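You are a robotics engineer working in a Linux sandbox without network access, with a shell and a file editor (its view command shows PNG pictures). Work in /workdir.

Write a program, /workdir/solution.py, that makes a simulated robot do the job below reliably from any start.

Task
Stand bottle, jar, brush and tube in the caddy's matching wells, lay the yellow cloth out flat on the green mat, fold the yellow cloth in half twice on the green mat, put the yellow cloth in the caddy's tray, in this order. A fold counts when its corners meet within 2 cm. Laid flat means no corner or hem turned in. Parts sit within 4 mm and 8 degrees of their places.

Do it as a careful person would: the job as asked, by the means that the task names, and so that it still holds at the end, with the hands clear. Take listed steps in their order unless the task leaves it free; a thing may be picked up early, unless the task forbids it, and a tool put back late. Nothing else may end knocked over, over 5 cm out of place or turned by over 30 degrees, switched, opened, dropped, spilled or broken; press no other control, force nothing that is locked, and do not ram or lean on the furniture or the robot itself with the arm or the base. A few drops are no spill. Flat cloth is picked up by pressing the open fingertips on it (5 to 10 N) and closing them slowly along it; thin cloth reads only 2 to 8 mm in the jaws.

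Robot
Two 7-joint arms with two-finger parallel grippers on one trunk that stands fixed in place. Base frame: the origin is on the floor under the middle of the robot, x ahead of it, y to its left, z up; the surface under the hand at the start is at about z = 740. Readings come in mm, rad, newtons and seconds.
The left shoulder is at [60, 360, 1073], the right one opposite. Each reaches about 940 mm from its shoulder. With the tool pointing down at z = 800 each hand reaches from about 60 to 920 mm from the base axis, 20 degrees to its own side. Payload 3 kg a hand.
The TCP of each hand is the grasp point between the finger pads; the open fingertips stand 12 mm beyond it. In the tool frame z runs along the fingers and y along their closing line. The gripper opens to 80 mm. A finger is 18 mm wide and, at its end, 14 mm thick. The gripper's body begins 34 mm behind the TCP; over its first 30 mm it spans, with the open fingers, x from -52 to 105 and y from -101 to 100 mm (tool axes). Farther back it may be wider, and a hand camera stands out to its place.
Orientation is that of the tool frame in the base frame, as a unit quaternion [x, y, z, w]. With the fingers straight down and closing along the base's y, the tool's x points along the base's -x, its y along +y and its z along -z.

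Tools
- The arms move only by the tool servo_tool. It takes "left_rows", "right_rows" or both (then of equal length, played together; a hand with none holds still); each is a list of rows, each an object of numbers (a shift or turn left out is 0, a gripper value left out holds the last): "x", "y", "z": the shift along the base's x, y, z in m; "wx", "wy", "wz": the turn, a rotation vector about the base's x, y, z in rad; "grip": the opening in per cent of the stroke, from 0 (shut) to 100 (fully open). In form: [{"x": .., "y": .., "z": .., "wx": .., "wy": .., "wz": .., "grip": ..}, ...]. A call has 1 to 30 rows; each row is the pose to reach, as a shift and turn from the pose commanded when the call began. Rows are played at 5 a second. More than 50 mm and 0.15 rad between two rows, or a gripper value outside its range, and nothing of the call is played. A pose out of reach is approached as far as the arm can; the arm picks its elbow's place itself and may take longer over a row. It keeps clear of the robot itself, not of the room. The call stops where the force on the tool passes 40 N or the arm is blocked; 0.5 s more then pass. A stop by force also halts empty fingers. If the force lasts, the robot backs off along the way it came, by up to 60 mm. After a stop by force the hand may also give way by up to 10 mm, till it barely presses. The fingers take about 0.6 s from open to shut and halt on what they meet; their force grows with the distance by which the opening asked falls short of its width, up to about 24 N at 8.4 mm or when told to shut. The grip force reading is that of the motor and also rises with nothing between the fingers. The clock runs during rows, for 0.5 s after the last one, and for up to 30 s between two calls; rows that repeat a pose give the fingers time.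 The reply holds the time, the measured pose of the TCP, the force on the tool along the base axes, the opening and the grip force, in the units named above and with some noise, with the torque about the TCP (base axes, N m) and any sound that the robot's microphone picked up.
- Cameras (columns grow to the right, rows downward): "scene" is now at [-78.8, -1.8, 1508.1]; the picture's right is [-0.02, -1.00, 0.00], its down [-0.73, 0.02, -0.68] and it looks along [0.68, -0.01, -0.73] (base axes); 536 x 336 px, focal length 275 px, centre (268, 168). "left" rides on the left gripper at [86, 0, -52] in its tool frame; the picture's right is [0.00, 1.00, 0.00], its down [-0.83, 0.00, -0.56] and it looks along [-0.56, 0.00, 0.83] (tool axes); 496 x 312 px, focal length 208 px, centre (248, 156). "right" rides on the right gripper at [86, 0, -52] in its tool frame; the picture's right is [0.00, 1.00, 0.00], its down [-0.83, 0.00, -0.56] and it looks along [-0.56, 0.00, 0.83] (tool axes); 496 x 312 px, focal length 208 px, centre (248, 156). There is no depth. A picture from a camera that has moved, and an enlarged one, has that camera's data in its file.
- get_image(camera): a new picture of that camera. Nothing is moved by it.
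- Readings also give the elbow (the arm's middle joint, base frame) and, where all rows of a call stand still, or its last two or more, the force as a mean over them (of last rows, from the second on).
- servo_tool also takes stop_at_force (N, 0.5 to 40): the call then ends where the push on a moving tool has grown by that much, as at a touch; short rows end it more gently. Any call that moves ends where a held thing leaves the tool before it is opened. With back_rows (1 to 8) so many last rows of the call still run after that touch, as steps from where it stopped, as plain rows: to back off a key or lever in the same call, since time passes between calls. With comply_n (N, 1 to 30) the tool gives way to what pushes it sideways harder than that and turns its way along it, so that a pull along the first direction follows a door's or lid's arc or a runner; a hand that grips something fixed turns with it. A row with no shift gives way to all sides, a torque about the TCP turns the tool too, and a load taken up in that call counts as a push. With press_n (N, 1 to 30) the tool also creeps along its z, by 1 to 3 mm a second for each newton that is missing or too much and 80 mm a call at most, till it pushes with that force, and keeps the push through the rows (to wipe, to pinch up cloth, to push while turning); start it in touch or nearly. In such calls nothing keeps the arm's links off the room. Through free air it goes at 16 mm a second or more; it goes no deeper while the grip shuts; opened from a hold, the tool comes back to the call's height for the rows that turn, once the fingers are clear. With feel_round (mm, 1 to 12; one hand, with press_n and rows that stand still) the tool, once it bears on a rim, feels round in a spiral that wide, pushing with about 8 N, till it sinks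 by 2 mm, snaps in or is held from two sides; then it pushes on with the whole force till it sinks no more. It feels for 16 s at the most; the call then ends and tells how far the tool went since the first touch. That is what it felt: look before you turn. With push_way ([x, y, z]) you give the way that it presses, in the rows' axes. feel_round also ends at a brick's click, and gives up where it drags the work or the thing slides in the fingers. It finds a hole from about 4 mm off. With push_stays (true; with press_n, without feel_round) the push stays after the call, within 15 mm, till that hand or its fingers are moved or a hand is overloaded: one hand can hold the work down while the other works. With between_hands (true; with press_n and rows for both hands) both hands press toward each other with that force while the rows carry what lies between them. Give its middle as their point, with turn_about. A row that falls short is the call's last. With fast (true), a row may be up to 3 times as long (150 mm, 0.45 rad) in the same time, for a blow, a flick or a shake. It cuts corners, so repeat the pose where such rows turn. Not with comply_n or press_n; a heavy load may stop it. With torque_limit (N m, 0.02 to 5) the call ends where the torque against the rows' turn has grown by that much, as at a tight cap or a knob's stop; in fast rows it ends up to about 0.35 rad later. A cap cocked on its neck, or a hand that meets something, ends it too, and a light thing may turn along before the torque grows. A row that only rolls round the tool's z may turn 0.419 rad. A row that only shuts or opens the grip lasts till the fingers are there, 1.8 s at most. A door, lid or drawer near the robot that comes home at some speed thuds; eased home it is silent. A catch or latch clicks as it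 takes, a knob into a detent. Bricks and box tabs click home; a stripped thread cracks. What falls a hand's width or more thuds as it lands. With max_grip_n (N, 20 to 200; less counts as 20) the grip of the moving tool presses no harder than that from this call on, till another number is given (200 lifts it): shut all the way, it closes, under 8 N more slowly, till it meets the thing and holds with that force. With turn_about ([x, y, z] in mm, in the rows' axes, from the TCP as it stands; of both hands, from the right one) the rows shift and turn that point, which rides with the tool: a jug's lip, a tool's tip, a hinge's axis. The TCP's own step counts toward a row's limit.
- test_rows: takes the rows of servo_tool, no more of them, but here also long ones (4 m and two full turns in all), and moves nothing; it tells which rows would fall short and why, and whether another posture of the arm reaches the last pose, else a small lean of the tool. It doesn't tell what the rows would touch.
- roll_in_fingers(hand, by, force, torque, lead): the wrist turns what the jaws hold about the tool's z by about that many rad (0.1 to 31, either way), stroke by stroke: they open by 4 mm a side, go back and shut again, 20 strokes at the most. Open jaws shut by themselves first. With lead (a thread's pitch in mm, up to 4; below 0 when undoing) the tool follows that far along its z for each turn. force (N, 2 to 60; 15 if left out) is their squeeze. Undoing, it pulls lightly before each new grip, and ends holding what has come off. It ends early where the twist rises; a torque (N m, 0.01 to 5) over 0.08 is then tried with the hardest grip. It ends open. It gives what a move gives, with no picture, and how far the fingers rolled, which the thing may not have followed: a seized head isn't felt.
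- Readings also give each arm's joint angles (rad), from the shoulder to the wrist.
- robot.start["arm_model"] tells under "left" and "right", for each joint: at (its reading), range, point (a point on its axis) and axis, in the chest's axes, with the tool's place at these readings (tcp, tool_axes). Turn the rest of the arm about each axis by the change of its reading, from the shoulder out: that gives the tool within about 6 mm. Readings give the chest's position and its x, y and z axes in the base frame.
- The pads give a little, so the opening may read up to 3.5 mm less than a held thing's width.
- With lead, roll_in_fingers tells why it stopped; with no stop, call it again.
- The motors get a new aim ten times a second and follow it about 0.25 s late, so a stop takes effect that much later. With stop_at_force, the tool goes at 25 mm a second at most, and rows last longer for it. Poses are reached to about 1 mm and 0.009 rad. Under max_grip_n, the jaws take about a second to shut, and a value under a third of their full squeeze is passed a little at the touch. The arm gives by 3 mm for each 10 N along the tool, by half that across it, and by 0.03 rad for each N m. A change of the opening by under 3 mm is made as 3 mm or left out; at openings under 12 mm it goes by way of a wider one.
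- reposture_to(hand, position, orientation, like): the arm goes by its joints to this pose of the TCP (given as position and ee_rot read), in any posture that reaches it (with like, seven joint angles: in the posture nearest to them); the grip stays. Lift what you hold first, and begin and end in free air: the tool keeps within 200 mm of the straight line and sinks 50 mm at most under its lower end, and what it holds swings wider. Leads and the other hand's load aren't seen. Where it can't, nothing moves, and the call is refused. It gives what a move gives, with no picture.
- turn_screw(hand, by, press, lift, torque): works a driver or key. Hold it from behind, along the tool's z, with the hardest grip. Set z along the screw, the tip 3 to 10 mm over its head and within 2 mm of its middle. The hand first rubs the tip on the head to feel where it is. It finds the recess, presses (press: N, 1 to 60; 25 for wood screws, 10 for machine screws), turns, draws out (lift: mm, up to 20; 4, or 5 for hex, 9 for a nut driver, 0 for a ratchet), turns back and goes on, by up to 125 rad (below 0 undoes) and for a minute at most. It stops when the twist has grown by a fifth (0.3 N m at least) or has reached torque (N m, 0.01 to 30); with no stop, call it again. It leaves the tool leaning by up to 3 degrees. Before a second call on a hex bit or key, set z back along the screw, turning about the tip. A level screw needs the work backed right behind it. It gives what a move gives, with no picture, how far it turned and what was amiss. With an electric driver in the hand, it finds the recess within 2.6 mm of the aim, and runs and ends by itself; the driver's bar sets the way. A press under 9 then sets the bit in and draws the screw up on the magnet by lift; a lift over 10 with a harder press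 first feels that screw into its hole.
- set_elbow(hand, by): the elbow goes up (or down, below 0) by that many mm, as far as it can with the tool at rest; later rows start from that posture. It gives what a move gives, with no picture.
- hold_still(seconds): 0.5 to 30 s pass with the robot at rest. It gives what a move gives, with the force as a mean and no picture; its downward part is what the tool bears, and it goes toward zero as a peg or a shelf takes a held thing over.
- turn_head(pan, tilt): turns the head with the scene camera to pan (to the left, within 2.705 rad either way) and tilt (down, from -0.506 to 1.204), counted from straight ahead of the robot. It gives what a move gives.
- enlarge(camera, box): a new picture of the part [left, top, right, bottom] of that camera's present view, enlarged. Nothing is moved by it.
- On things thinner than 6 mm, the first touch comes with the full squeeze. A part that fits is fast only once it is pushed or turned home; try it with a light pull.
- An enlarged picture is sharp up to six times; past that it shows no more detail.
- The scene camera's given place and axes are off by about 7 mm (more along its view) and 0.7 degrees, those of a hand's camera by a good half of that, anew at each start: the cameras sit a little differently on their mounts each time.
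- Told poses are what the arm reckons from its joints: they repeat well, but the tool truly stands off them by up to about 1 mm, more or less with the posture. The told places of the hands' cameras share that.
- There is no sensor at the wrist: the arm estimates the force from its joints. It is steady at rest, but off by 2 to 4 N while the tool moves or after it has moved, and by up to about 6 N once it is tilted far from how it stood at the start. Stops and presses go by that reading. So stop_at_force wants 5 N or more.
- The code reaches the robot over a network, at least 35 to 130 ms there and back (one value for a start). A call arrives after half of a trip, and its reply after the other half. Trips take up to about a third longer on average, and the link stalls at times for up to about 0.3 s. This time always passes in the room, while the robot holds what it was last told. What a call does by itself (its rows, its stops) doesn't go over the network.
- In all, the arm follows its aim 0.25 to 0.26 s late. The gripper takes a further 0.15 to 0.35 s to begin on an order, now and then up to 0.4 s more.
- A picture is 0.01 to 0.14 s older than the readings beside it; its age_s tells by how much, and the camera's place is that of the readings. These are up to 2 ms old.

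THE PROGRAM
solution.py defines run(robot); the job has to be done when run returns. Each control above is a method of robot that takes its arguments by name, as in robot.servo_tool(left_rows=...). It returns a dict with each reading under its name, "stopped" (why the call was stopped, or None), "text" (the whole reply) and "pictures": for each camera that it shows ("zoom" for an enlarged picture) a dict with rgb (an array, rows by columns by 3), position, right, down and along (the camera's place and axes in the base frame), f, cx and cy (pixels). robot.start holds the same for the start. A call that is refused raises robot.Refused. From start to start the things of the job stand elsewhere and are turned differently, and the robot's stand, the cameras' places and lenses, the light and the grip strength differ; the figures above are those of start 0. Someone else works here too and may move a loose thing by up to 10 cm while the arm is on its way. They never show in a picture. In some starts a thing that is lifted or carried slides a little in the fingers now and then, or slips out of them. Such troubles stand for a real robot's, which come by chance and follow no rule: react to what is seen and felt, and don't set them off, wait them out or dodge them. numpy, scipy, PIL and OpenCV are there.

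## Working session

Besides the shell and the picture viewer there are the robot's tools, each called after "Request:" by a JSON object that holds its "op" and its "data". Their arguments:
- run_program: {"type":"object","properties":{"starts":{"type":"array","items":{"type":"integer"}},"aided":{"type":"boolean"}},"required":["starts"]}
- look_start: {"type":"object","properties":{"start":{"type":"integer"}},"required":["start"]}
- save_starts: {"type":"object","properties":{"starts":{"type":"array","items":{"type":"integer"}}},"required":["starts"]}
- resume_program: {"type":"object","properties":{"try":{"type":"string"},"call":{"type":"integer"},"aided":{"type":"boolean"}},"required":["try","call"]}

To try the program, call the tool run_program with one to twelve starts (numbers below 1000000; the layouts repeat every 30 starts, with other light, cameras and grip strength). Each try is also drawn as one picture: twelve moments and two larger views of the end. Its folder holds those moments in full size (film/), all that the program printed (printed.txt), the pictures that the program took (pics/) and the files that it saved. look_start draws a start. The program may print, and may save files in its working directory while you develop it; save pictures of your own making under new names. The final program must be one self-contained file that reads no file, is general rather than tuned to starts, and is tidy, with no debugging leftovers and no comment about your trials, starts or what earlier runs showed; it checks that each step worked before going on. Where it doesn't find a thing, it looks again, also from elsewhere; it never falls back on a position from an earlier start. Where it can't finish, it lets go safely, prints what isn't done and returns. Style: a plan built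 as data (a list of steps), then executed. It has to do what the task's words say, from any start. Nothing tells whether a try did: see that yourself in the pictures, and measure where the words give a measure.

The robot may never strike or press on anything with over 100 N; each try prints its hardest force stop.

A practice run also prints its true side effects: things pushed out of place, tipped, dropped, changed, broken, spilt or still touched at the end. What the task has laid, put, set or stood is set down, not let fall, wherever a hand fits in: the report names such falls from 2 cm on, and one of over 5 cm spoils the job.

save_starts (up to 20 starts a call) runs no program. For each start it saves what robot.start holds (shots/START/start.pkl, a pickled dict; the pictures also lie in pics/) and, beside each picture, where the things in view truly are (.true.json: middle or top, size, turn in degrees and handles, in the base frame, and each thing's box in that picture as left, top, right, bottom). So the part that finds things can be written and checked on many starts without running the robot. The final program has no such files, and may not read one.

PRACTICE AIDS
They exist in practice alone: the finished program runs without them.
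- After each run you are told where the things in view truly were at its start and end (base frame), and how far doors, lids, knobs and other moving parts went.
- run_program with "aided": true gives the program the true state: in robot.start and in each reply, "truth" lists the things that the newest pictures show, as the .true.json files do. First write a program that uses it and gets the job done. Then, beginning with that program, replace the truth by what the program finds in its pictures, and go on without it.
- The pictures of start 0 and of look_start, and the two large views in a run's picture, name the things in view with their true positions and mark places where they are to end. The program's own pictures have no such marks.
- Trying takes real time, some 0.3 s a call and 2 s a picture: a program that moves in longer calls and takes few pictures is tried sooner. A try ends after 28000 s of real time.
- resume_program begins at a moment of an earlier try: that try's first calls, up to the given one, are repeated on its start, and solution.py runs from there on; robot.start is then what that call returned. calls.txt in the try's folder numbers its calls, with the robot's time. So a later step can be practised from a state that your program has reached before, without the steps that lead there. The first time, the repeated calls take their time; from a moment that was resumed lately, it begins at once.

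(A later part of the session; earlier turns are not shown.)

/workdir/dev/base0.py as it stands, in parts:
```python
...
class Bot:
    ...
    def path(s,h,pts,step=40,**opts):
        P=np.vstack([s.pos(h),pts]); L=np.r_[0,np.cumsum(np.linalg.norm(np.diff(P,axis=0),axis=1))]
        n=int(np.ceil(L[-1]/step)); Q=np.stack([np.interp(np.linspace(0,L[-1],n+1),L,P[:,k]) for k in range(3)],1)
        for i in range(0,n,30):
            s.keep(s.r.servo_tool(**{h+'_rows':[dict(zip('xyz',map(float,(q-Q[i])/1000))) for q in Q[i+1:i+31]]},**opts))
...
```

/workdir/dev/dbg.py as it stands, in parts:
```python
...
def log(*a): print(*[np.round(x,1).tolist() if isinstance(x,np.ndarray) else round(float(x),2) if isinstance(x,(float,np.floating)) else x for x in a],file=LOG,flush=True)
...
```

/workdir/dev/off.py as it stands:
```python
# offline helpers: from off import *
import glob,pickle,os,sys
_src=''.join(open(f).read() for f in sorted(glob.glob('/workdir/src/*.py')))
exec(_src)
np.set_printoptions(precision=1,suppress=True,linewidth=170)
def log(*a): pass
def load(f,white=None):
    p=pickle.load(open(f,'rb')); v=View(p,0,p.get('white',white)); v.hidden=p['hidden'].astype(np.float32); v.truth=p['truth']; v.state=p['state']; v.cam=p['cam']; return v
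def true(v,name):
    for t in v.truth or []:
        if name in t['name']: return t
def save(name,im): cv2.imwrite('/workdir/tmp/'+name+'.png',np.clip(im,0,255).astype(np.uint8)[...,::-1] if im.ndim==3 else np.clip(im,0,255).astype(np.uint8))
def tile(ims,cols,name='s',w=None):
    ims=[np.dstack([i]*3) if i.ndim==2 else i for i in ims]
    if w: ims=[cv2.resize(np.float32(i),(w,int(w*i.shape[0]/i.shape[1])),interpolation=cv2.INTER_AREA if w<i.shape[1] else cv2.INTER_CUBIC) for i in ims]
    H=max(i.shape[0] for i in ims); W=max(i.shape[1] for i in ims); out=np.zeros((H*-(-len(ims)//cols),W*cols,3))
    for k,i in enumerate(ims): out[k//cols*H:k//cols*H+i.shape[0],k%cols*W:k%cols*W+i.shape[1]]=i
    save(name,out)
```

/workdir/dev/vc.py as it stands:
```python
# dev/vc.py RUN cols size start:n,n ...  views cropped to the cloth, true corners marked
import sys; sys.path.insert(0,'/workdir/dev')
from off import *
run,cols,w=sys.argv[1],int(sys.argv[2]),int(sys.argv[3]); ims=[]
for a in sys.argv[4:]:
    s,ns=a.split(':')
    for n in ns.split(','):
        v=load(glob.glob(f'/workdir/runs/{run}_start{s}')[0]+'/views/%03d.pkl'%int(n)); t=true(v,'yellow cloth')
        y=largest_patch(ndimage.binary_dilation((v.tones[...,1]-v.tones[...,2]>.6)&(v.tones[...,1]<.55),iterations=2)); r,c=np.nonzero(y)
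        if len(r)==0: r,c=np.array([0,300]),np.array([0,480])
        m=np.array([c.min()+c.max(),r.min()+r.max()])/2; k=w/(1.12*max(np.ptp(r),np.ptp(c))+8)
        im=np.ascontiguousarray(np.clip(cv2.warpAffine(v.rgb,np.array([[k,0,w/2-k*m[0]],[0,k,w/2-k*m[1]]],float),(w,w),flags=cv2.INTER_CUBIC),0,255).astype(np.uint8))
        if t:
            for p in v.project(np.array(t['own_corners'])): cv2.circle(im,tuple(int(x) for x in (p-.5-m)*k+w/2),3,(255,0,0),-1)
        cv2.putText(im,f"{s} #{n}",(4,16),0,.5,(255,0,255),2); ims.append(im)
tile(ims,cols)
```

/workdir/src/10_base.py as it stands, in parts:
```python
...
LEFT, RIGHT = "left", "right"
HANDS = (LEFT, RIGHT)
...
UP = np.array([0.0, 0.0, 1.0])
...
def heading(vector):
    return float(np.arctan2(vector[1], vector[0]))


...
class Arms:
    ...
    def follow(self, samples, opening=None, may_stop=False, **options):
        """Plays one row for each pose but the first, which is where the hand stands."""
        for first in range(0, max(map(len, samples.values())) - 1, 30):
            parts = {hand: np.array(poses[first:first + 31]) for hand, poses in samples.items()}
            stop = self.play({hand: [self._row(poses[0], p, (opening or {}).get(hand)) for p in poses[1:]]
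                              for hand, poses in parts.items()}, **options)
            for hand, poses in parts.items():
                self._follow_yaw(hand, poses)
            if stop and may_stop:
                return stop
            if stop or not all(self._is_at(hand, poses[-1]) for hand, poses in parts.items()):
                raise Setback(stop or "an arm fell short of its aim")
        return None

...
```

View /workdir/tmp/s.png

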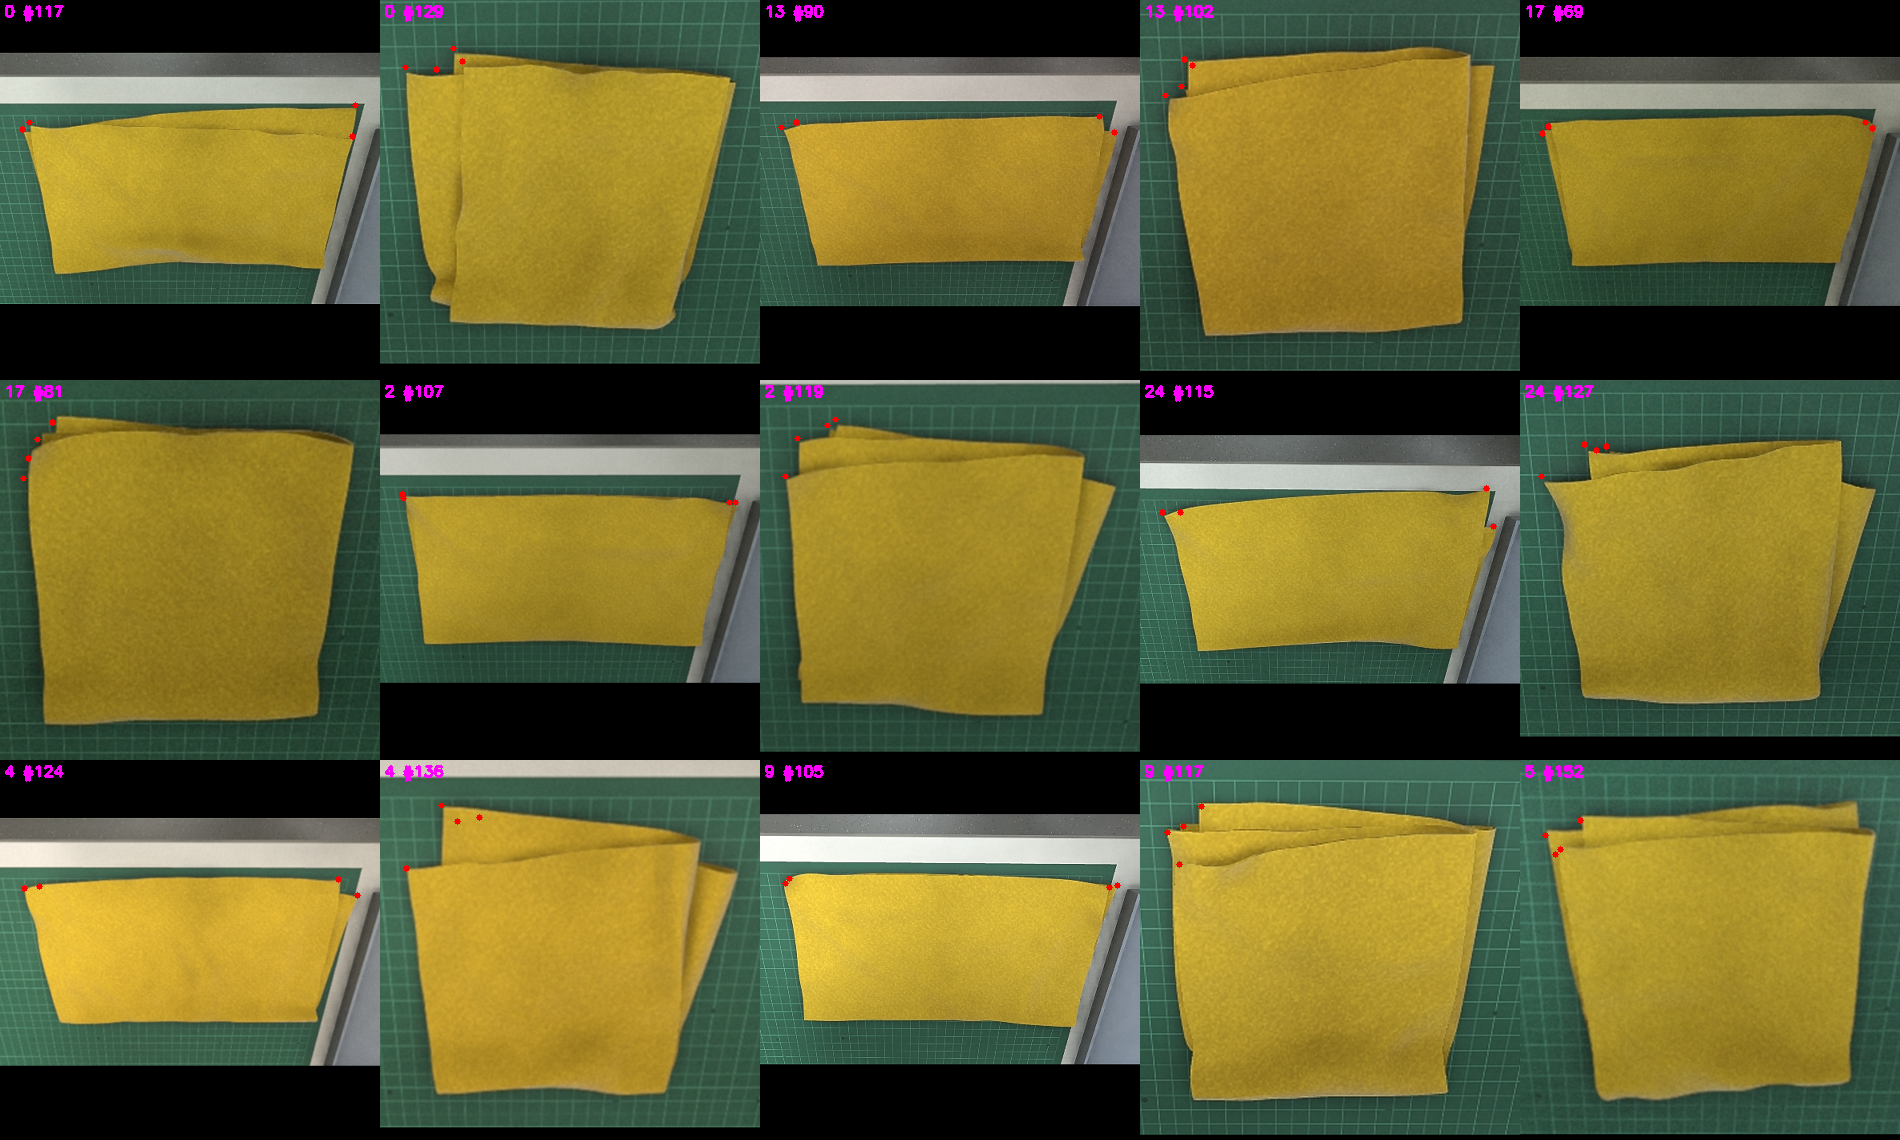

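```bash
cd /workdir; cat > dev/f3.py <<'E'
# dev/f3.py RUNS: fold 1 and 2, stage by stage, corners in the order a b c d of the flat cloth
import sys,re,glob,ast,numpy as np
T=lambda l:np.array(ast.literal_eval(re.search(r'\[\[.*\]\]',l)[0]))
S=lambda a:' '.join('%4d'%x for x in np.round(a))
for run in sys.argv[2:]:
  for d in sorted(glob.glob(f'/workdir/runs/{run}_*')):
    L=open(d+'/log.txt').read().splitlines(); o=None
    for i,l in enumerate(L):
        if l.startswith('DONE') and 'flat' in l:
            j=max(k for k in range(i) if 'TRUE survey' in L[k]); t=T(L[j]); m=t[:,:2].mean(0)
            o=np.argsort([(np.arctan2(*(p[:2]-m)[::-1])+np.pi)%(2*np.pi) for p in t])
        if l.startswith('DONE') and (('flat' in l and sys.argv[1]=='1') or (l.endswith('in half') and sys.argv[1]=='2')):
            st={}; P=[]
            for x in L[i+1:]:
                if x.startswith(('DONE','SETBACK')): break
                if 'TRUE' in x: st.setdefault(x.split()[1],T(x)[o])
                if x.startswith(' pinch'): P.append(ast.literal_eval(re.search(r'\[.*?\]',x)[0])+[float(x.split(' w ')[1].split()[0])])
            if 'survey' not in st or len(P)<2: continue
            A,B,C,D=st['aim'],st['pinched'],st['lifted'],st['survey']; P=np.array(P[:2])
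            if sys.argv[1]=='1':
                print(d.split('/')[-1].ljust(12),'w',P[:,2],'off',S([P[0,1]-(A[0,1]+A[3,1])/2,P[1,1]-(A[1,1]+A[2,1])/2]),'| len',S([A[3,1]-A[0,1],A[2,1]-A[1,1]]),'| moved ad bc',S((B-A)[[0,3,1,2],1]),'| z',S(C[[0,3,1,2],2]),'| res L',S((D[0]-D[3])[:2]),'R',S((D[1]-D[2])[:2]))
            else:
                print(d.split('/')[-1].ljust(12),'w',P[:,2],'u abcd',S(A[:,0]-P[0,0]),'R',S(P[1:,0]-P[0,0]),'| moved',S((B-A)[:,0]),'| z',S(C[:,2]),'| along',S(D[:,1].mean()-D[:,1]),'across',S(D[:,0]-D[:,0].mean()),'was',S(A[:,1].mean()-A[:,1]))
E
python dev/f3.py 1 044 038; python dev/f3.py 2 044 038 036
```

```text
044_start0   w [2.4 2.6] off    3   -1 | len  280  288 | moved ad bc   17  -14   47  -36 | z   33   33   56   48 | res L    4   -2 R   -2   16
044_start0   w [2.6 2.4] off    3   -2 | len  262  286 | moved ad bc   19   -6   18  -15 | z   49   26   30   31 | res L   -1   24 R   -7   -6
044_start13  w [2.4 2.4] off   -1   -2 | len  286  286 | moved ad bc   14  -36   25  -15 | z   33   49   34   34 | res L   18  -14 R   13    4
044_start17  w [2.4 2.4] off   -6   -2 | len  285  286 | moved ad bc   14  -19   13  -19 | z   37   31   32   33 | res L    0    2 R   -8   -6
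044_start17  w [2.4 2.4] off    0    0 | len  285  283 | moved ad bc   20  -16   15  -16 | z   31   30   34   34 | res L    2   -3 R   -6   -2
044_start2   w [2.3 2.3] off   -2    0 | len  285  285 | moved ad bc   14  -19   16  -14 | z   34   32   30   29 | res L   11   -3 R   -2   -5
044_start24  w [2.5 2.5] off    0    2 | len  284  283 | moved ad bc    4  -24   17  -16 | z   15   47   36   34 | res L   17  -33 R   15   -1
044_start3   w [2.4 2.4] off   -2    2 | len  285  290 | moved ad bc   13  -19   22  -17 | z   29   32   32   36 | res L    3   -3 R    2   -3
044_start3   w [2.6 2.4] off   -3    0 | len  288  269 | moved ad bc   41  -17   14  -14 | z   50   35   42   39 | res L  -11   13 R  -12   -2
044_start4   w [2.5 2.5] off   -2   -2 | len  280  287 | moved ad bc   13  -16   17  -15 | z   35   32   32   29 | res L   12   -7 R    3   -1
044_start4   w [2.3 2.5] off    0    6 | len  280  284 | moved ad bc   15  -21   22  -16 | z   30   44   34   41 | res L   19  -14 R   14    1
044_start5   w [2.4 2.6] off   -3   -2 | len  291  287 | moved ad bc   15  -17   43  -33 | z   31   29   48   38 | res L    3   -2 R   -2   15
044_start7   w [2.2 2.2] off  -10   -4 | len  285  280 | moved ad bc   20  -24   15  -21 | z   49   56   35   37 | res L    2   -3 R    5   -1
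044_start9   w [2.3 2.3] off   -4   -4 | len  275  288 | moved ad bc   10  -15   17  -17 | z   36   31   32   28 | res L    7    1 R    0    1
038_start1   w [2.4 2.4] off   -2    2 | len  288  283 | moved ad bc   14  -17   17  -16 | z   30   32   33   37 | res L    7   -8 R    8   -2
038_start13  w [2.4 2.4] off    4   -3 | len  276  290 | moved ad bc   19  -20   15  -18 | z   33   44   32   31 | res L   -2   -5 R   -4   -4
038_start17  w [2.4 2.4] off   -4   -3 | len  284  292 | moved ad bc    7  -34   17  -19 | z   32   42   32   31 | res L   14  -11 R   10   -1
038_start17  w [2.4 2.4] off    0   -4 | len  285  286 | moved ad bc   15  -16   17  -19 | z   31   32   37   31 | res L    6   -6 R    4    0
038_start3   w [2.4 2.6] off   -6   -1 | len  280  277 | moved ad bc   11  -18   13  -10 | z   35   31   34   30 | res L   10    0 R    3    0
038_start5   w [2.5 2.5] off   -2    0 | len  285  292 | moved ad bc   15  -18   16  -17 | z   31   31   29   29 | res L    0   -2 R   -1   -6
038_start7   w [2.2 2.2] off   -5   -4 | len  282  286 | moved ad bc    9  -18   15  -19 | z   37   30   32   31 | res L    7   -3 R    2   -1
038_start7   w [2.2 2.2] off   -6   -6 | len  287  280 | moved ad bc   12  -19   16  -20 | z   31   30   41   32 | res L   -8   -1 R  -12    3
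038_start9   w [2.3 2.3] off   -5   -2 | len  286  290 | moved ad bc   44  -21   17  -17 | z   56   35   32   29 | res L   -1   21 R   -7   -1
038_start9   w [2.3 2.3] off   -2   -1 | len  290  286 | moved ad bc   14  -17   16  -18 | z   29   30   34   33 | res L   -5   -7 R   -5   -3
044_start0   w [3.4 3.8] u abcd -140  150  157 -139 R   -2 | moved   32  -36  -38   36 | z   58   50   42   69 | along    1   -4    6   -4 across  -12    2   -8   18 was  -10    0   -6   14
044_start13  w [3.8 4.3] u abcd -131  159  146 -149 R   -5 | moved   29  -34  -35   30 | z   66   36   46   45 | along   -9    5   -4    8 across    8   -6    0   -2 was    6   -2    2   -8
044_start17  w [3.8 4.2] u abcd -136  152  160 -136 R   -1 | moved   22  -34  -34   24 | z   53   49   31   41 | along    0  -14   11    4 across    2    6   -8    0 was    2    0   -6    4
044_start2   w [3.5 3.8] u abcd -133  147  149 -144 R   -8 | moved   30  -27  -29   28 | z   75   37   30   44 | along  -16    6    8    2 across   13   -8  -12    6 was    0    4    0   -4
044_start24  w [3.1 3.8] u abcd -135  156  141 -152 R   -1 | moved   37  -24  -24   35 | z   62   30   38   41 | along  -11    1    3    6 across   22   -8  -13   -2 was   18   -2   -2  -14
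044_start4   w [4.  3.8] u abcd -132  158  144 -152 R   -2 | moved   33  -27  -23   32 | z   64   33   32   28 | along  -20    3    6   12 across   22   -6  -18    2 was    7   -1    0   -7
044_start5   w [3.7 4.8] u abcd -131  159  161 -134 R    9 | moved   46  -33  -35   31 | z   62   49   43   43 | along   -4   -7    2   10 across    0    4    7  -10 was   13  -19   -4   11
044_start9   w [4.4 4.2] u abcd -137  150  150 -144 R   -2 | moved   37  -23  -24   31 | z   62   38   28   42 | along  -15    2   11    1 across    3    0   -9    7 was   -2    2    2   -2
038_start1   w [11.  11.6] u abcd -137  154  146 -144 R    2 | moved   20  -19  -18   20 | z   41   28    1    9 | along  -40  -24   38   24 across   86   79  -87  -78 was    5    0   -2   -3
038_start13  w [4.1 9.8] u abcd -148  143  147 -146 R   -8 | moved   25  -13  -14   23 | z   50   30   14   45 | along  -18    2   24   -8 across   25  -12  -28   14 was    2    2   -2   -3
038_start17  w [3.8 4.5] u abcd -147  147  143 -153 R   -6 | moved   25  -35  -32   25 | z   50   44   39   30 | along    0  -12    0   11 across    4    5   -8   -2 was    2    0    0   -4
038_start3   w [ 8.6 10.9] u abcd -138  151  148 -148 R   -2 | moved   22  -20  -19   21 | z   46   31    1    1 | along  -28  -17   20   26 across   45   38  -48  -35 was    0    0    0    0
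038_start5   w [ 3.4 11.5] u abcd -142  151  152 -142 R    1 | moved   24  -14  -13   24 | z   46   24    2    6 | along  -27  -13   21   19 across   42   15  -37  -19 was    4    0   -6    2
038_start7   w [3.5 4.1] u abcd -142  150  148 -149 R   -1 | moved   24  -34  -33   25 | z   47   52   46   27 | along   12  -18  -16   22 across   -2    8    0   -6 was    2    0   -1   -1
038_start7   w [3.6 3.6] u abcd -150  142  154 -142 R    1 | moved   32  -30  -31   31 | z   50   56   40   44 | along   12  -36   13   10 across   12  -16    2    4 was    2   -3    0    1
038_start9   w [3.6 4. ] u abcd -150  140  147 -149 R   -5 | moved   28  -33  -35   29 | z   46   50   41   43 | along    4  -13    4    4 across   -3    2   -5    7 was  -16    6    4    6
038_start9   w [3.4 4. ] u abcd -144  150  155 -139 R    5 | moved   32  -25  -24   32 | z   48   45   32   46 | along    0   -8   12   -4 across    7    2   -8   -2 was    6   -2   -4    0
```

```bash
cd /workdir; cat > dev/f4.py <<'E'
# dev/f4.py RUNS: corners (a b c d) before and after the tray, along/across the packet
import sys,re,glob,ast,numpy as np
T=lambda l:np.array(ast.literal_eval(re.search(r'\[\[.*\]\]',l)[0]))
S=lambda a:' '.join('%3d'%x for x in np.round(a))
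mx=lambda c:np.linalg.norm(c[:,None]-c[None],axis=2).max()
for run in sys.argv[1:]:
  for d in sorted(glob.glob(f'/workdir/runs/{run}_*')):
    L=open(d+'/log.txt').read().splitlines(); o=np.arange(4)
    for i,l in enumerate(L):
        if l.startswith('DONE') and 'flat' in l:
            j=max(k for k in range(i) if 'TRUE survey' in L[k]); t=T(L[j]); m=t[:,:2].mean(0)
            o=np.argsort([(np.arctan2(*(p[:2]-m)[::-1])+np.pi)%(2*np.pi) for p in t])
        if l.startswith('DONE') and l.endswith('again'):
            st={}; W=[]
            for x in L[i+1:]:
                if x.startswith(('DONE','SETBACK')): break
                if 'TRUE' in x: st.setdefault(x.split()[1],(x.split()[2],T(x)[o]))
                if x.startswith(' pinch'): W.append(float(x.split(' w ')[1].split()[0]))
            print(d.split('/')[-1],W)
            for k,(n,c) in st.items(): print('   ',k.ljust(8),n,'u',S(c[:,0]-c[:,0].mean()),'| v',S(c[:,1]-c[:,1].mean()),'| z',S(c[:,2]),'| mean',S(c.mean(0)),'max %.0f'%mx(c))
E
python dev/f4.py 044; python dev/vc.py 044 5 380 0:129,141 13:102,114 17:81,93 2:119,131 9:117,135; grep -n "intray" runs/044_*/log.txt | cut -c1-60
```

```text
044_start0 [4.0]
    aim      #134 u -12   2  -8  18 | v  -1   4  -6   4 | z  11   5   9   1 | mean -92 -150   6 max 31
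    scooped  #135 u -12   2  -7  18 | v   0   4  -7   4 | z  10   5   9   1 | mean -93 -148   6 max 32
    pinched  #136 u -14   3  -7  17 | v   8   1  -9  -1 | z  10   4  11   1 | mean -98 -149   6 max 34
    turned   #137 u  -8  -2   6   2 | v -11   3  -8  17 | z   9   4  11   1 | mean -116 -29   6 max 31
    drawn    #138 u  -8  -2   8   0 | v -16   4  -4  18 | z  16   8  16   5 | mean -348  -8  11 max 37
    intray   #140 u  -6  -2   7   0 | v -15   3  -6  17 | z  13   8  16   5 | mean  80  50  10 max 34
044_start13 [2.9]
    aim      #107 u   8  -6   0  -2 | v   9  -5   4  -8 | z   1   1   6   4 | mean -89 -147   3 max 20
    scooped  #108 u   8  -6   0  -2 | v  12  -6   2  -8 | z   1   1   6   4 | mean -88 -144   3 max 23
    pinched  #109 u   8  -6   0  -2 | v  12  -6   2  -8 | z   1   1   6   4 | mean -90 -146   3 max 24
    turned   #110 u  -7   4  -2   6 | v  13  -9   0  -5 | z   1   1   5   5 | mean -113 -53   3 max 25
    drawn    #111 u -14   8   0   6 | v  10  -6  -1  -3 | z   5   7  11  11 | mean -344 -16   8 max 26
    intray   #113 u -13   8   0   5 | v  10  -6  -1  -3 | z   5   5  10  10 | mean  84  34   8 max 26
044_start17 [3.8]
    aim      #86 u   2   6  -8   0 | v   0  14 -11  -4 | z  19   1   1   2 | mean -92 -153   6 max 29
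    scooped  #87 u   2   7  -8  -1 | v   0  14 -11  -4 | z  19   1   1   2 | mean -92 -151   6 max 29
    pinched  #88 u   1   8  -8  -1 | v   9  11 -13  -6 | z  23   1   1   2 | mean -92 -153   7 max 32
    turned   #89 u  -7  -7  10   5 | v   5  11 -12  -3 | z  22   1   1   3 | mean -113 -32   7 max 32
    drawn    #90 u -25   8  12   5 | v -10   6  -2   6 | z  34   5   8   7 | mean -354   8  14 max 46
    intray   #92 u -16   5  10   2 | v  -2   4  -4   2 | z  30   5   8   7 | mean  79  62  12 max 34
044_start2 [3.2]
    aim      #124 u  13  -8 -12   6 | v  16  -6  -8  -2 | z  17   1   3   9 | mean -101 -164   8 max 37
    scooped  #125 u  14  -8 -12   6 | v  14  -6  -7  -2 | z  18   1   4  10 | mean -108 -166   8 max 37
    pinched  #126 u  14  -8 -12   6 | v  13  -5  -7  -2 | z  18   1   4  10 | mean -109 -168   8 max 36
    turned   #127 u -14   5   7   3 | v  15  -9 -13   7 | z  18   1   3   9 | mean -115 -24   8 max 38
    drawn    #128 u -19   8   8   2 | v   8  -4  -8   6 | z  25   5   8  14 | mean -352   2  13 max 36
    intray   #130 u -23   9   9   4 | v   9  -5  -8   5 | z  25   5   8  14 | mean  80  60  13 max 40
044_start5 []
044_start9 [2.3, 2.1, 2.9]
    aim      #122 u   3   0  -9   7 | v  15  -2 -11  -1 | z   4   1   3   7 | mean -86 -152   4 max 29
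    scooped  #123 u   2   0 -10   7 | v  14  -2 -12  -2 | z   4   1   3   7 | mean -85 -150   4 max 29
    pinched  #124 u   2   1  -9   6 | v  18  -3 -13  -2 | z   4   1   2   5 | mean -84 -158   3 max 33
    turned   #131 u -32  12  19   0 | v   6  -2 -14  10 | z   5   1   3   8 | mean -121 -24   4 max 55
    drawn    #132 u -37  22  24  -8 | v  -5   1  -5   8 | z  10   5  11  13 | mean -360   9  10 max 61
    intray   #134 u -48  25  27  -3 | v  -5   1  -5   8 | z  10   5  12  11 | mean  65  63  10 max 75
runs/044_start0/log.txt:278:  TRUE intray #140 [[80, 67, 5],
runs/044_start13/log.txt:262:  TRUE intray #113 [[92, 28, 5]
runs/044_start17/log.txt:202:  TRUE intray #92 [[63, 61, 30]
runs/044_start2/log.txt:310:  TRUE intray #130 [[84, 65, 14]
runs/044_start9/log.txt:281:  TRUE intray #134 [[90, 64, 5],
```

```bash
cd /workdir; for s in 0 13 5 24; do grep -n -A12 "DONE.*flat" runs/044_start$s/log.txt | head -9 | cut -c1-170; done; t=$(grep -A12 "DONE.*flat" runs/044_start0/log.txt | grep " pinch" | head -1 | awk '{print $3}'); grep -B6 "^$t" runs/044_start0/trace.txt | cut -c1-220
```

```text
148:DONE 408.9 lay the cloth out flat on the mat
149-  TRUE aim #61 [[-265, -156, 2], [-260, 124, 1], [25, 125, 1], [21, -163, 1]] 0.96 12.0
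150-  TRUE aim #62 [[-265, -156, 2], [-260, 124, 1], [25, 125, 1], [21, -163, 1]] 0.96 12.0
151-  TRUE pinched #63 [[-262, -139, 2], [-252, 110, 1], [38, 89, 1], [27, -116, 1]] 0.8 25.0
152- pinch left 422.6 [-248.4, -12.8] 50.0 lean 0.0 z 14.3 w 2.4 23.9 OK
153- pinch right 422.6 [6.1, -20.3] 50.0 lean 0.0 z 13.9 w 2.6 24.2 OK
154-  TRUE lifted #64 [[-257, -19, 33], [-255, -15, 33], [36, -12, 48], [19, -60, 56]] 0.14 178.0
155-  TRUE preedge #65 [[-298, -267, 34], [-296, -261, 34], [-5, -248, 47], [-16, -288, 54]] 0.13 178.0
156-  TRUE drawn #66 [[-299, -170, 4], [-302, -169, 3], [-6, -165, 1], [-10, -147, 3]] 0.47 24.0
220:DONE 590.7 lay the cloth out flat on the mat
221-  TRUE aim #83 [[16, -162, 6], [10, 124, 12], [-280, 123, 7], [-271, -163, 1]] 0.98 12.0
222-  TRUE aim #84 [[16, -162, 6], [10, 124, 12], [-280, 123, 7], [-271, -163, 1]] 0.98 12.0
223-  TRUE pinched #85 [[25, -137, 6], [1, 109, 10], [-289, 87, 6], [-265, -149, 1]] 0.84 22.0
224- pinch left 607.8 [-261.5, -21.4] 50.0 lean 0.0 z 13.9 w 2.4 35.3 OK
225- pinch right 607.8 [-3.3, -20.7] 50.0 lean 0.0 z 13.0 w 2.4 35.2 OK
226-  TRUE lifted #86 [[20, -22, 34], [2, -3, 34], [-289, -10, 49], [-269, -18, 33]] 0.1 177.0
227-  TRUE preedge #87 [[-8, -266, 34], [-27, -245, 33], [-319, -250, 49], [-298, -253, 34]] 0.1 177.0
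228-  TRUE drawn #88 [[-7, -168, 6], [-19, -172, 1], [-315, -161, 1], [-297, -175, 1]] 0.49 25.0
334:DONE 939.7 lay the cloth out flat on the mat
335-  TRUE aim #133 [[-269, -164, 2], [-262, 127, 7], [30, 122, 3], [25, -165, 7]] 0.98 9.0
336-  TRUE aim #134 [[-269, -164, 2], [-262, 127, 7], [30, 122, 3], [25, -165, 7]] 0.98 9.0
337-  TRUE pinched #135 [[-263, -149, 1], [-254, 110, 7], [40, 89, 2], [30, -122, 9]] 0.82 21.0
338- pinch left 953.8 [-249.2, -21.4] 50.0 lean 0.0 z 14.0 w 2.4 26.0 OK
339- pinch right 953.8 [11.7, -23.6] 50.0 lean 0.0 z 13.8 w 2.6 18.2 OK
340-  TRUE lifted #136 [[-262, -21, 31], [-261, -13, 29], [31, -40, 38], [17, -54, 48]] 0.1 176.0
341-  TRUE preedge #137 [[-304, -258, 31], [-303, -250, 29], [-11, -278, 39], [-25, -291, 49]] 0.1 176.0
342-  TRUE drawn #138 [[-300, -176, 2], [-303, -173, 1], [-7, -158, 6], [-8, -141, 16]] 0.46 27.0
270:DONE 774.0 lay the cloth out flat on the mat
271-  TRUE aim #108 [[-267, 129, 9], [-273, -155, 4], [17, -162, 5], [11, 121, 3]] 0.97 16.0
272-  TRUE aim #109 [[-267, 129, 9], [-273, -155, 4], [17, -162, 5], [11, 121, 3]] 0.97 16.0
273-  TRUE pinched #110 [[-273, 105, 9], [-268, -151, 3], [20, -145, 7], [9, 105, 2]] 0.87 20.0
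274- pinch left 788.0 [-252.9, -12.7] 50.0 lean 0.0 z 14.4 w 2.5 22.3 OK
275- pinch right 788.0 [4.4, -18.6] 50.0 lean 0.0 z 14.6 w 2.5 24.9 OK
276-  TRUE lifted #111 [[-273, 5, 47], [-262, -18, 15], [27, -39, 36], [4, -17, 34]] 0.11 176.0
277-  TRUE preedge #112 [[-311, -247, 45], [-297, -260, 13], [-8, -279, 35], [-32, -256, 33]] 0.11 176.0
278-  TRUE drawn #113 [[-316, -157, 1], [-300, -190, 3], [-8, -172, 14], [-23, -171, 9]] 0.5 23.0
```

```bash
cd /workdir; awk '$1>410 && $1<428' runs/044_start0/trace.txt | cut -c1-230; python dev/vc.py 044 5 380 0:61,62,63 13:83,84,85 24:108,109,110 5:135
```

```text
412.8 12  l [644.8, -17.2, 899.6] F[0.7, 0.2, -1.3] w59.6 g0.0 r [824.7, -205.7, 900.2] F[-1.8, -0.1, -0.8] w60.0 g0.0 
414.8 6  l [644.5, -22.0, 782.7] F[1.8, 0.3, -2.0] w49.6 g0.1 r [818.3, -206.8, 783.0] F[-0.6, 0.1, 0.4] w50.0 g0.2 
416.3 5 {'stop_at_force': 15} l [644.7, -22.5, 761.6] F[1.1, -1.0, -1.5] w49.6 g0.0 r [819.1, -208.2, 761.1] F[-2.4, 0.0, -0.4] w50.0 g0.0 
418.1 6 {'press_n': 10.0} l [645.8, -23.3, 754.3] F[-0.5, 0.6, 11.3] w49.6 g0.0 r [820.6, -208.4, 753.9] F[-1.9, -2.0, 9.0] w50.0 g0.3 
420.6 2 {'press_n': 10.0, 'max_grip_n': 20} l [646.0, -24.1, 754.4] F[0.7, -1.7, 9.3] w2.4 g23.6 r [820.7, -208.1, 753.9] F[-1.8, -3.1, 10.2] w2.6 g24.2 
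421.6 2  l [644.1, -22.5, 757.0] F[1.1, -0.6, -1.1] w2.4 g24.2 r [818.6, -208.3, 756.9] F[-0.7, -0.4, -0.3] w2.6 g23.6 
422.6 2 {'max_grip_n': 200} l [644.2, -22.6, 757.2] F[1.2, -0.6, -1.2] w2.4 g23.9 r [818.8, -208.3, 757.3] F[-0.6, -0.7, -0.2] w2.6 g24.2 
425.4 11  l [644.3, -22.3, 914.6] F[1.5, -0.1, -2.7] w2.4 g24.0 r [818.8, -208.5, 915.4] F[-1.1, 1.5, -1.3] w2.6 g24.2 
```

View /workdir/tmp/s.png

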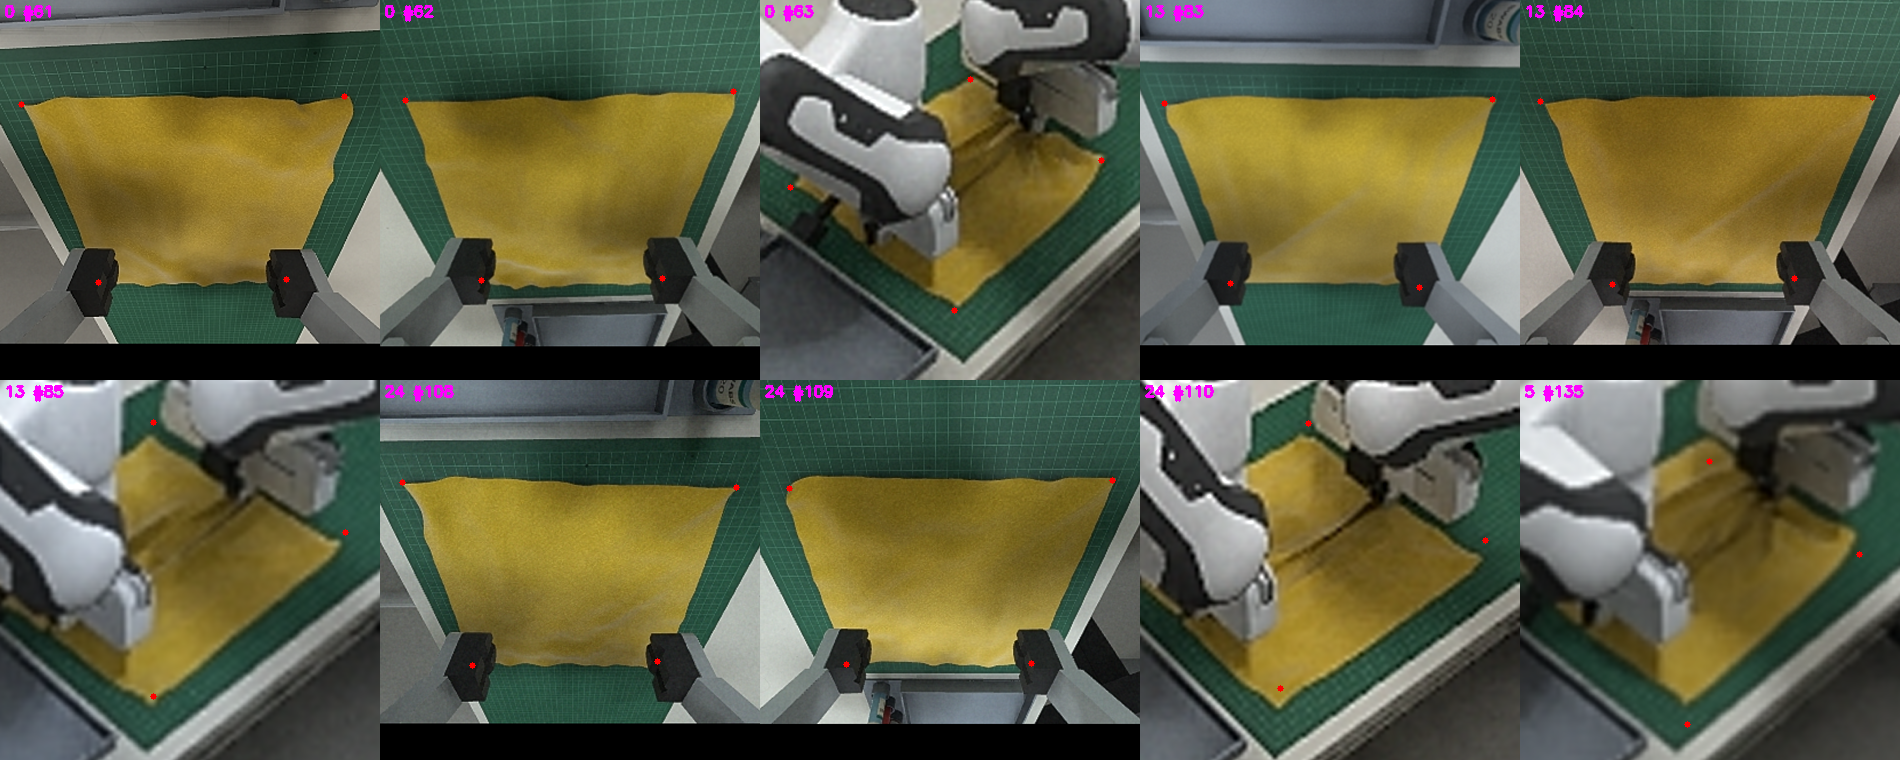

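```bash
cd /workdir; for d in runs/044_start*; do grep -B1 -A1 "^TEXT" $d/log.txt | grep -v "^--" | sed -e 's/the arm would meet the other arm/MEET/; s/fell short//' | cut -c1-200 | paste - - - | grep " stroke " | sed -e 's/SETBACK.*\[/[/' | cut -c1-330 | sed "s/^/$(echo $d | sed 's/.*start//') /"; done | head -40; echo; grep -h "^ stroke" runs/044_start*/log.txt | wc -l
```

```text
1  stroke left [-201.7, -112.7] [-283.7, -109.1] 82 0.0 [-20.9, -120.6] [0.0, 0.0]	TEXT 361.0 left hand out of reach, approached as far as the arm can: row 19 (row 19: MEET; short by 22.0 mm and 0.0 rad)	['lay_out', 'smooth', 'smooth_across']
1  stroke right [-42.4, -115.9] [50.6, -115.0] 93 0.0 [-185.4, -117.3] [1.4, -1.4]	TEXT 738.9 left hand out of reach, approached as far as the arm can: row 6 (row 6: MEET; short by 42.0 mm and 0.0 rad)	['lay_out', 'smooth', 'smooth_across']
1  stroke right [-42.5, -123.1] [48.4, -126.2] 91 0.0 [-185.5, -118.1] [1.4, -1.5]	TEXT 804.4 left hand out of reach, approached as far as the arm can: row 6 (row 6: MEET; short by 27.0 mm and 0.0 rad)	['lay_out', 'smooth', 'smooth_across']
1  stroke right [-56.4, -113.9] [40.3, -122.3] 97 0.0 [-189.9, -102.3] [1.3, -1.5]	TEXT 870.4 left hand out of reach, approached as far as the arm can: row 6 (row 6: MEET; short by 10.0 mm and 0.0 rad)	  stroked ([40.0, -122.0], 13.1, [-0.3, 1.6, 1.2]) ([-186.0, -102.0], 15.8, [1.8, -0.6, 10.1])
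13  stroke right [-46.6, -113.2] [37.3, -110.3] 84 0.0 [-231.5, -119.5] [0.0, -0.0]	TEXT 379.9 left hand out of reach, approached as far as the arm can: row 6 (row 6: MEET; short by 40.0 mm and 0.0 rad)	['lay_out', 'smooth', 'smooth_across']
2  stroke right [-47.8, -118.7] [45.0, -113.6] 93 0.0 [-199.6, -126.9] [1.5, -1.3]	TEXT 410.4 left hand out of reach, approached as far as the arm can: row 6 (row 6: MEET; short by 21.0 mm and 0.0 rad)	['lay_out', 'smooth', 'smooth_across']
2  stroke right [-44.2, -117.2] [39.7, -121.2] 84 0.0 [-227.0, -108.5] [0.0, -0.0]	TEXT 489.1 left hand out of reach, approached as far as the arm can: row 6 (row 6: MEET; short by 9.0 mm and 0.0 rad)	TEXT 491.3 left hand out of reach, approached as far as the arm can: row 3 (row 3: MEET; short by 6.0 mm and 0.0 rad)
2 [-1.2, 1.5]	TEXT 587.1 left hand out of reach, approached as far as the arm can: row 7 (row 7: MEET; short by 22.0 mm and 0.0 rad)
3  stroke left [-191.9, -16.1] [-301.9, -15.3] 110 -0.24 [-28.9, -17.3] [-2.5, 2.6]	TEXT 384.9 left hand out of reach, approached as far as the arm can: row 7 (row 7: MEET; short by 15.0 mm and 0.0 rad)	['lay_out', 'smooth', 'smooth_across']
5  stroke left [-218.5, 86.4] [-272.0, 85.0] 98 0.0 [-34.6, 91.0] [4.0, 1.3]	TEXT 340.9 left hand out of reach, approached as far as the arm can: row 10 (row 10: MEET; short by 32.0 mm and 0.0 rad)	['lay_out', 'smooth', 'smooth_across']
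5  stroke left [-257.3, 41.4] [-268.2, 105.2] 89 -0.36 [-226.8, -138.1] [2.1, 2.9]	TEXT 632.1 left hand out of reach, approached as far as the arm can: row 15 (row 15: MEET; short by 12.0 mm and 0.0 rad)	['lay_out', 'smooth', 'smooth_across']
7  stroke left [-209.8, -108.5] [-301.7, -105.0] 92 0.0 [-27.9, -115.3] [0.0, 0.0]	TEXT 340.2 left hand out of reach, approached as far as the arm can: row 19 (row 19: MEET; short by 19.0 mm and 0.0 rad)	['lay_out', 'smooth', 'smooth_across']
7  stroke left [-213.4, -17.3] [-288.4, -16.5] 75 0.0 [-25.4, -19.3] [0.0, 0.0]	TEXT 511.7 left hand out of reach, approached as far as the arm can: row 19 (row 19: MEET; short by 10.0 mm and 0.0 rad)	TEXT 512.5 left hand out of reach, approached as far as the arm can: row 1 (row 1: MEET; short by 7.0 mm and 0.0 rad)
7 [2.5, 4.4]	TEXT 581.6 left hand out of reach, approached as far as the arm can: row 20 (row 20: MEET; short by 12.0 mm and 0.0 rad)
7 [-0.9, 3.1]	TEXT 852.8 left hand out of reach, approached as far as the arm can: row 20 (row 20: MEET; short by 22.0 mm and 0.0 rad)
8  stroke left [-211.6, -118.7] [-293.5, -116.6] 82 0.0 [-27.6, -123.3] [0.0, 0.0]	TEXT 358.6 left hand out of reach, approached as far as the arm can: row 19 (row 19: MEET; short by 12.0 mm and 0.0 rad)	['lay_out', 'smooth', 'smooth_across']
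8  stroke left [-216.6, -15.9] [-301.6, -15.5] 85 -0.24 [-34.6, -16.9] [-1.4, 1.4]	TEXT 427.0 left hand out of reach, approached as far as the arm can: row 20 (row 20: MEET; short by 21.0 mm and 0.0 rad)	['lay_out', 'smooth', 'smooth_across']
8  stroke left [-207.5, -116.8] [-302.5, -115.4] 95 0.0 [-29.5, -119.4] [0.0, 0.0]	TEXT 487.1 left hand out of reach, approached as far as the arm can: row 19 (row 19: MEET; short by 22.0 mm and 0.0 rad)	['lay_out', 'smooth', 'smooth_across']
8  stroke left [-196.8, -19.1] [-302.7, -13.6] 106 -0.12 [-37.0, -27.5] [-1.3, 1.5]	TEXT 577.6 left hand out of reach, approached as far as the arm can: row 7 (row 7: MEET; short by 11.0 mm and 0.0 rad)	TEXT 578.3 left hand out of reach, approached as far as the arm can: row 1 (row 1: MEET; short by 4.0 mm and 0.0 rad)
8 [-1.4, 1.4]	TEXT 830.2 left hand out of reach, approached as far as the arm can: row 20 (row 20: MEET; short by 15.0 mm and 0.0 rad)
8 [-1.5, 1.3]	TEXT 888.5 left hand out of reach, approached as far as the arm can: row 20 (row 20: MEET; short by 12.0 mm and 0.0 rad)
8 [-1.9, 2.7]	TEXT 970.4 left hand out of reach, approached as far as the arm can: row 9 (row 9: MEET; short by 29.0 mm and 0.0 rad)

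97
```

```bash
cd /workdir; cat > tmp/w.py <<'E'
import sys; sys.path.insert(0,'/workdir/dev')
from off import *
R=[]
for f in glob.glob('/workdir/runs/044_*/views/*.pkl'):
    s=pickle.load(open(f,'rb'))['state']
    P={h:(np.array(s[h+'_position']),Rotation.from_quat(s[h+'_ee_rot']).apply(UP)) for h in HANDS}
    if np.linalg.norm(P[LEFT][0]-P[RIGHT][0])>260: continue
    d=[np.linalg.norm(P[LEFT][0]-k*P[LEFT][1]-P[RIGHT][0]+k*P[RIGHT][1]) for k in (0,110,210)]
    R.append((d[2],d[1],d[0],np.degrees(heading(P[RIGHT][0]-P[LEFT][0])),f[14:]))
for r in sorted(R)[:25]: print(np.round(r[:4]),r[4])
E
python tmp/w.py; grep -h -B3 "a tip of the cloth lies" runs/044_*/log.txt | grep -v "^--" | cut -c1-130
```

```text
[151. 151. 152. -87.] 044_start13/views/145.pkl
[163. 163. 163. -99.] 044_start3/views/153.pkl
[ 170.  179.  192. -100.] 044_start2/views/154.pkl
[175. 176. 176. -95.] 044_start3/views/141.pkl
[182. 182. 182. -86.] 044_start13/views/146.pkl
[185. 191. 208. -43.] 044_start2/views/096.pkl
[189. 189. 189. -80.] 044_start0/views/047.pkl
[190. 191. 192. -82.] 044_start0/views/035.pkl
[190. 191. 191. -86.] 044_start24/views/139.pkl
[191. 191. 190. -98.] 044_start3/views/154.pkl
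[192. 200. 212. -99.] 044_start2/views/155.pkl
[192. 192. 192. -95.] 044_start7/views/109.pkl
[194. 192. 190. -92.] 044_start9/views/149.pkl
[195. 194. 194. -94.] 044_start7/views/146.pkl
[195. 195. 196. -83.] 044_start13/views/129.pkl
[195. 196. 196. -92.] 044_start4/views/086.pkl
[ 196.  212.  234. -103.] 044_start4/views/177.pkl
[198. 197. 197. -82.] 044_start13/views/131.pkl
[ 198.  154.  105. -136.] 044_start4/views/132.pkl
[ 199.  154.  105. -138.] 044_start13/views/098.pkl
[ 199.  155.  106. -139.] 044_start2/views/115.pkl
[200. 200. 200. -79.] 044_start17/views/107.pkl
[ 201.  156.  106. -139.] 044_start2/views/114.pkl
[ 201.  155.  105. -136.] 044_start4/views/131.pkl
[ 202.  156.  106. -137.] 044_start13/views/097.pkl
  TRUE curtain #49 [[-317, -76, 104], [-375, 46, 278], [-209, -82, 189], [-151, -197, 194]] 0.17 306.0
  TRUE take_tip #50 [[-310, -13, 1], [-206, 198, 12], [-161, 54, 1], [-30, -86, 1]] 0.56 58.0
 tip [-281.0, -1.1] 163 186
SETBACK 338.8 lay the cloth out flat : a tip of the cloth lies out of reach ['lay_out', 'spread', 'find_an_edge']
  TRUE hang #86 [[-260, 107, 238], [-272, 112, 237], [-277, 134, 387], [-254, 115, 396]] 0.14 421.0
  TRUE take_tip #87 [[-79, -66, 13], [-97, -87, 17], [-55, -110, 89], [-28, -125, 92]] 0.17 132.0
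 tip [-80.8, -93.9] 115 87
SETBACK 515.2 lay the cloth out flat : a tip of the cloth lies out of reach ['lay_out', 'spread', 'find_an_edge']
  TRUE hang #153 [[-262, 103, 263], [-291, 122, 338], [-308, 132, 158], [-229, 66, 120]] 0.12 420.0
  TRUE take_tip #154 [[-37, -86, 1], [-60, -107, 54], [-99, 14, 11], [-129, -48, 1]] 0.23 130.0
 tip [-110.9, -39.4] 51 149
SETBACK 872.7 lay the cloth out flat : a tip of the cloth lies out of reach ['lay_out', 'spread', 'find_an_edge']
  TRUE curtain #147 [[-129, -161, 151], [-204, -115, 212], [-397, 52, 295], [-322, -16, 99]] 0.12 306.0
  TRUE take_tip #148 [[-91, -112, 1], [-105, 64, 1], [-238, 208, 22], [-310, 37, 2]] 0.55 64.0
 tip [-267.2, 23.4] 176 157
SETBACK 931.7 lay the cloth out flat : a tip of the cloth lies out of reach ['lay_out', 'spread', 'find_an_edge']
  TRUE curtain #141 [[-185, -136, 286], [-182, -130, 281], [-399, 44, 287], [-352, -5, 282]] 0.16 303.0
  TRUE take_tip #142 [[-35, 45, 15], [-25, 56, 3], [-235, 200, 13], [-192, 154, 37]] 0.31 60.0
 tip [-202.7, 92.7] 175 78
SETBACK 923.5 lay the cloth out flat : a tip of the cloth lies out of reach ['lay_out', 'spread', 'find_an_edge']
  TRUE hang #146 [[-293, 115, 279], [-316, 64, 270], [-207, 9, 191], [-248, 29, 217]] 0.14 422.0
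  TRUE take_tip #147 [[-91, -121, 2], [-109, -147, 10], [-3, -129, 4], [-79, -142, 1]] 0.13 133.0
 tip [-73.4, -139.1] 95 48
SETBACK 966.0 lay the cloth out flat : a tip of the cloth lies out of reach ['lay_out', 'spread', 'find_an_edge']
  TRUE hang #151 [[-274, 38, 236], [-286, 50, 247], [-282, 124, 264], [-275, 83, 281]] 0.13 432.0
  TRUE take_tip #152 [[-90, -172, 1], [-59, -135, 1], [-49, -86, 1], [-48, -146, 10]] 0.14 144.0
 tip [-50.5, -135.4] 55 36
SETBACK 1016.5 lay the cloth out flat : a tip of the cloth lies out of reach ['lay_out', 'spread', 'find_an_edge']
  TRUE curtain #79 [[-325, 2, 51], [-239, -110, 125], [-225, -175, 302], [-367, 20, 276]] 0.14 325.0
  TRUE take_tip #80 [[-338, -12, 22], [-189, -57, 2], [21, 82, 1], [-204, 174, 22]] 0.69 55.0
 tip [-307.9, 6.1] 147 190
SETBACK 436.8 lay the cloth out flat : a tip of the cloth lies out of reach ['lay_out', 'spread', 'find_an_edge']
  TRUE curtain #151 [[-384, 23, 275], [-226, -120, 195], [-163, -122, 145], [-347, -37, 113]] 0.14 306.0
  TRUE take_tip #152 [[-221, 180, 16], [-111, 26, 8], [-136, -62, 3], [-308, 5, 1]] 0.51 64.0
 tip [-277.4, 9.8] 156 174
SETBACK 929.7 lay the cloth out flat : a tip of the cloth lies out of reach ['lay_out', 'spread', 'find_an_edge']
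```

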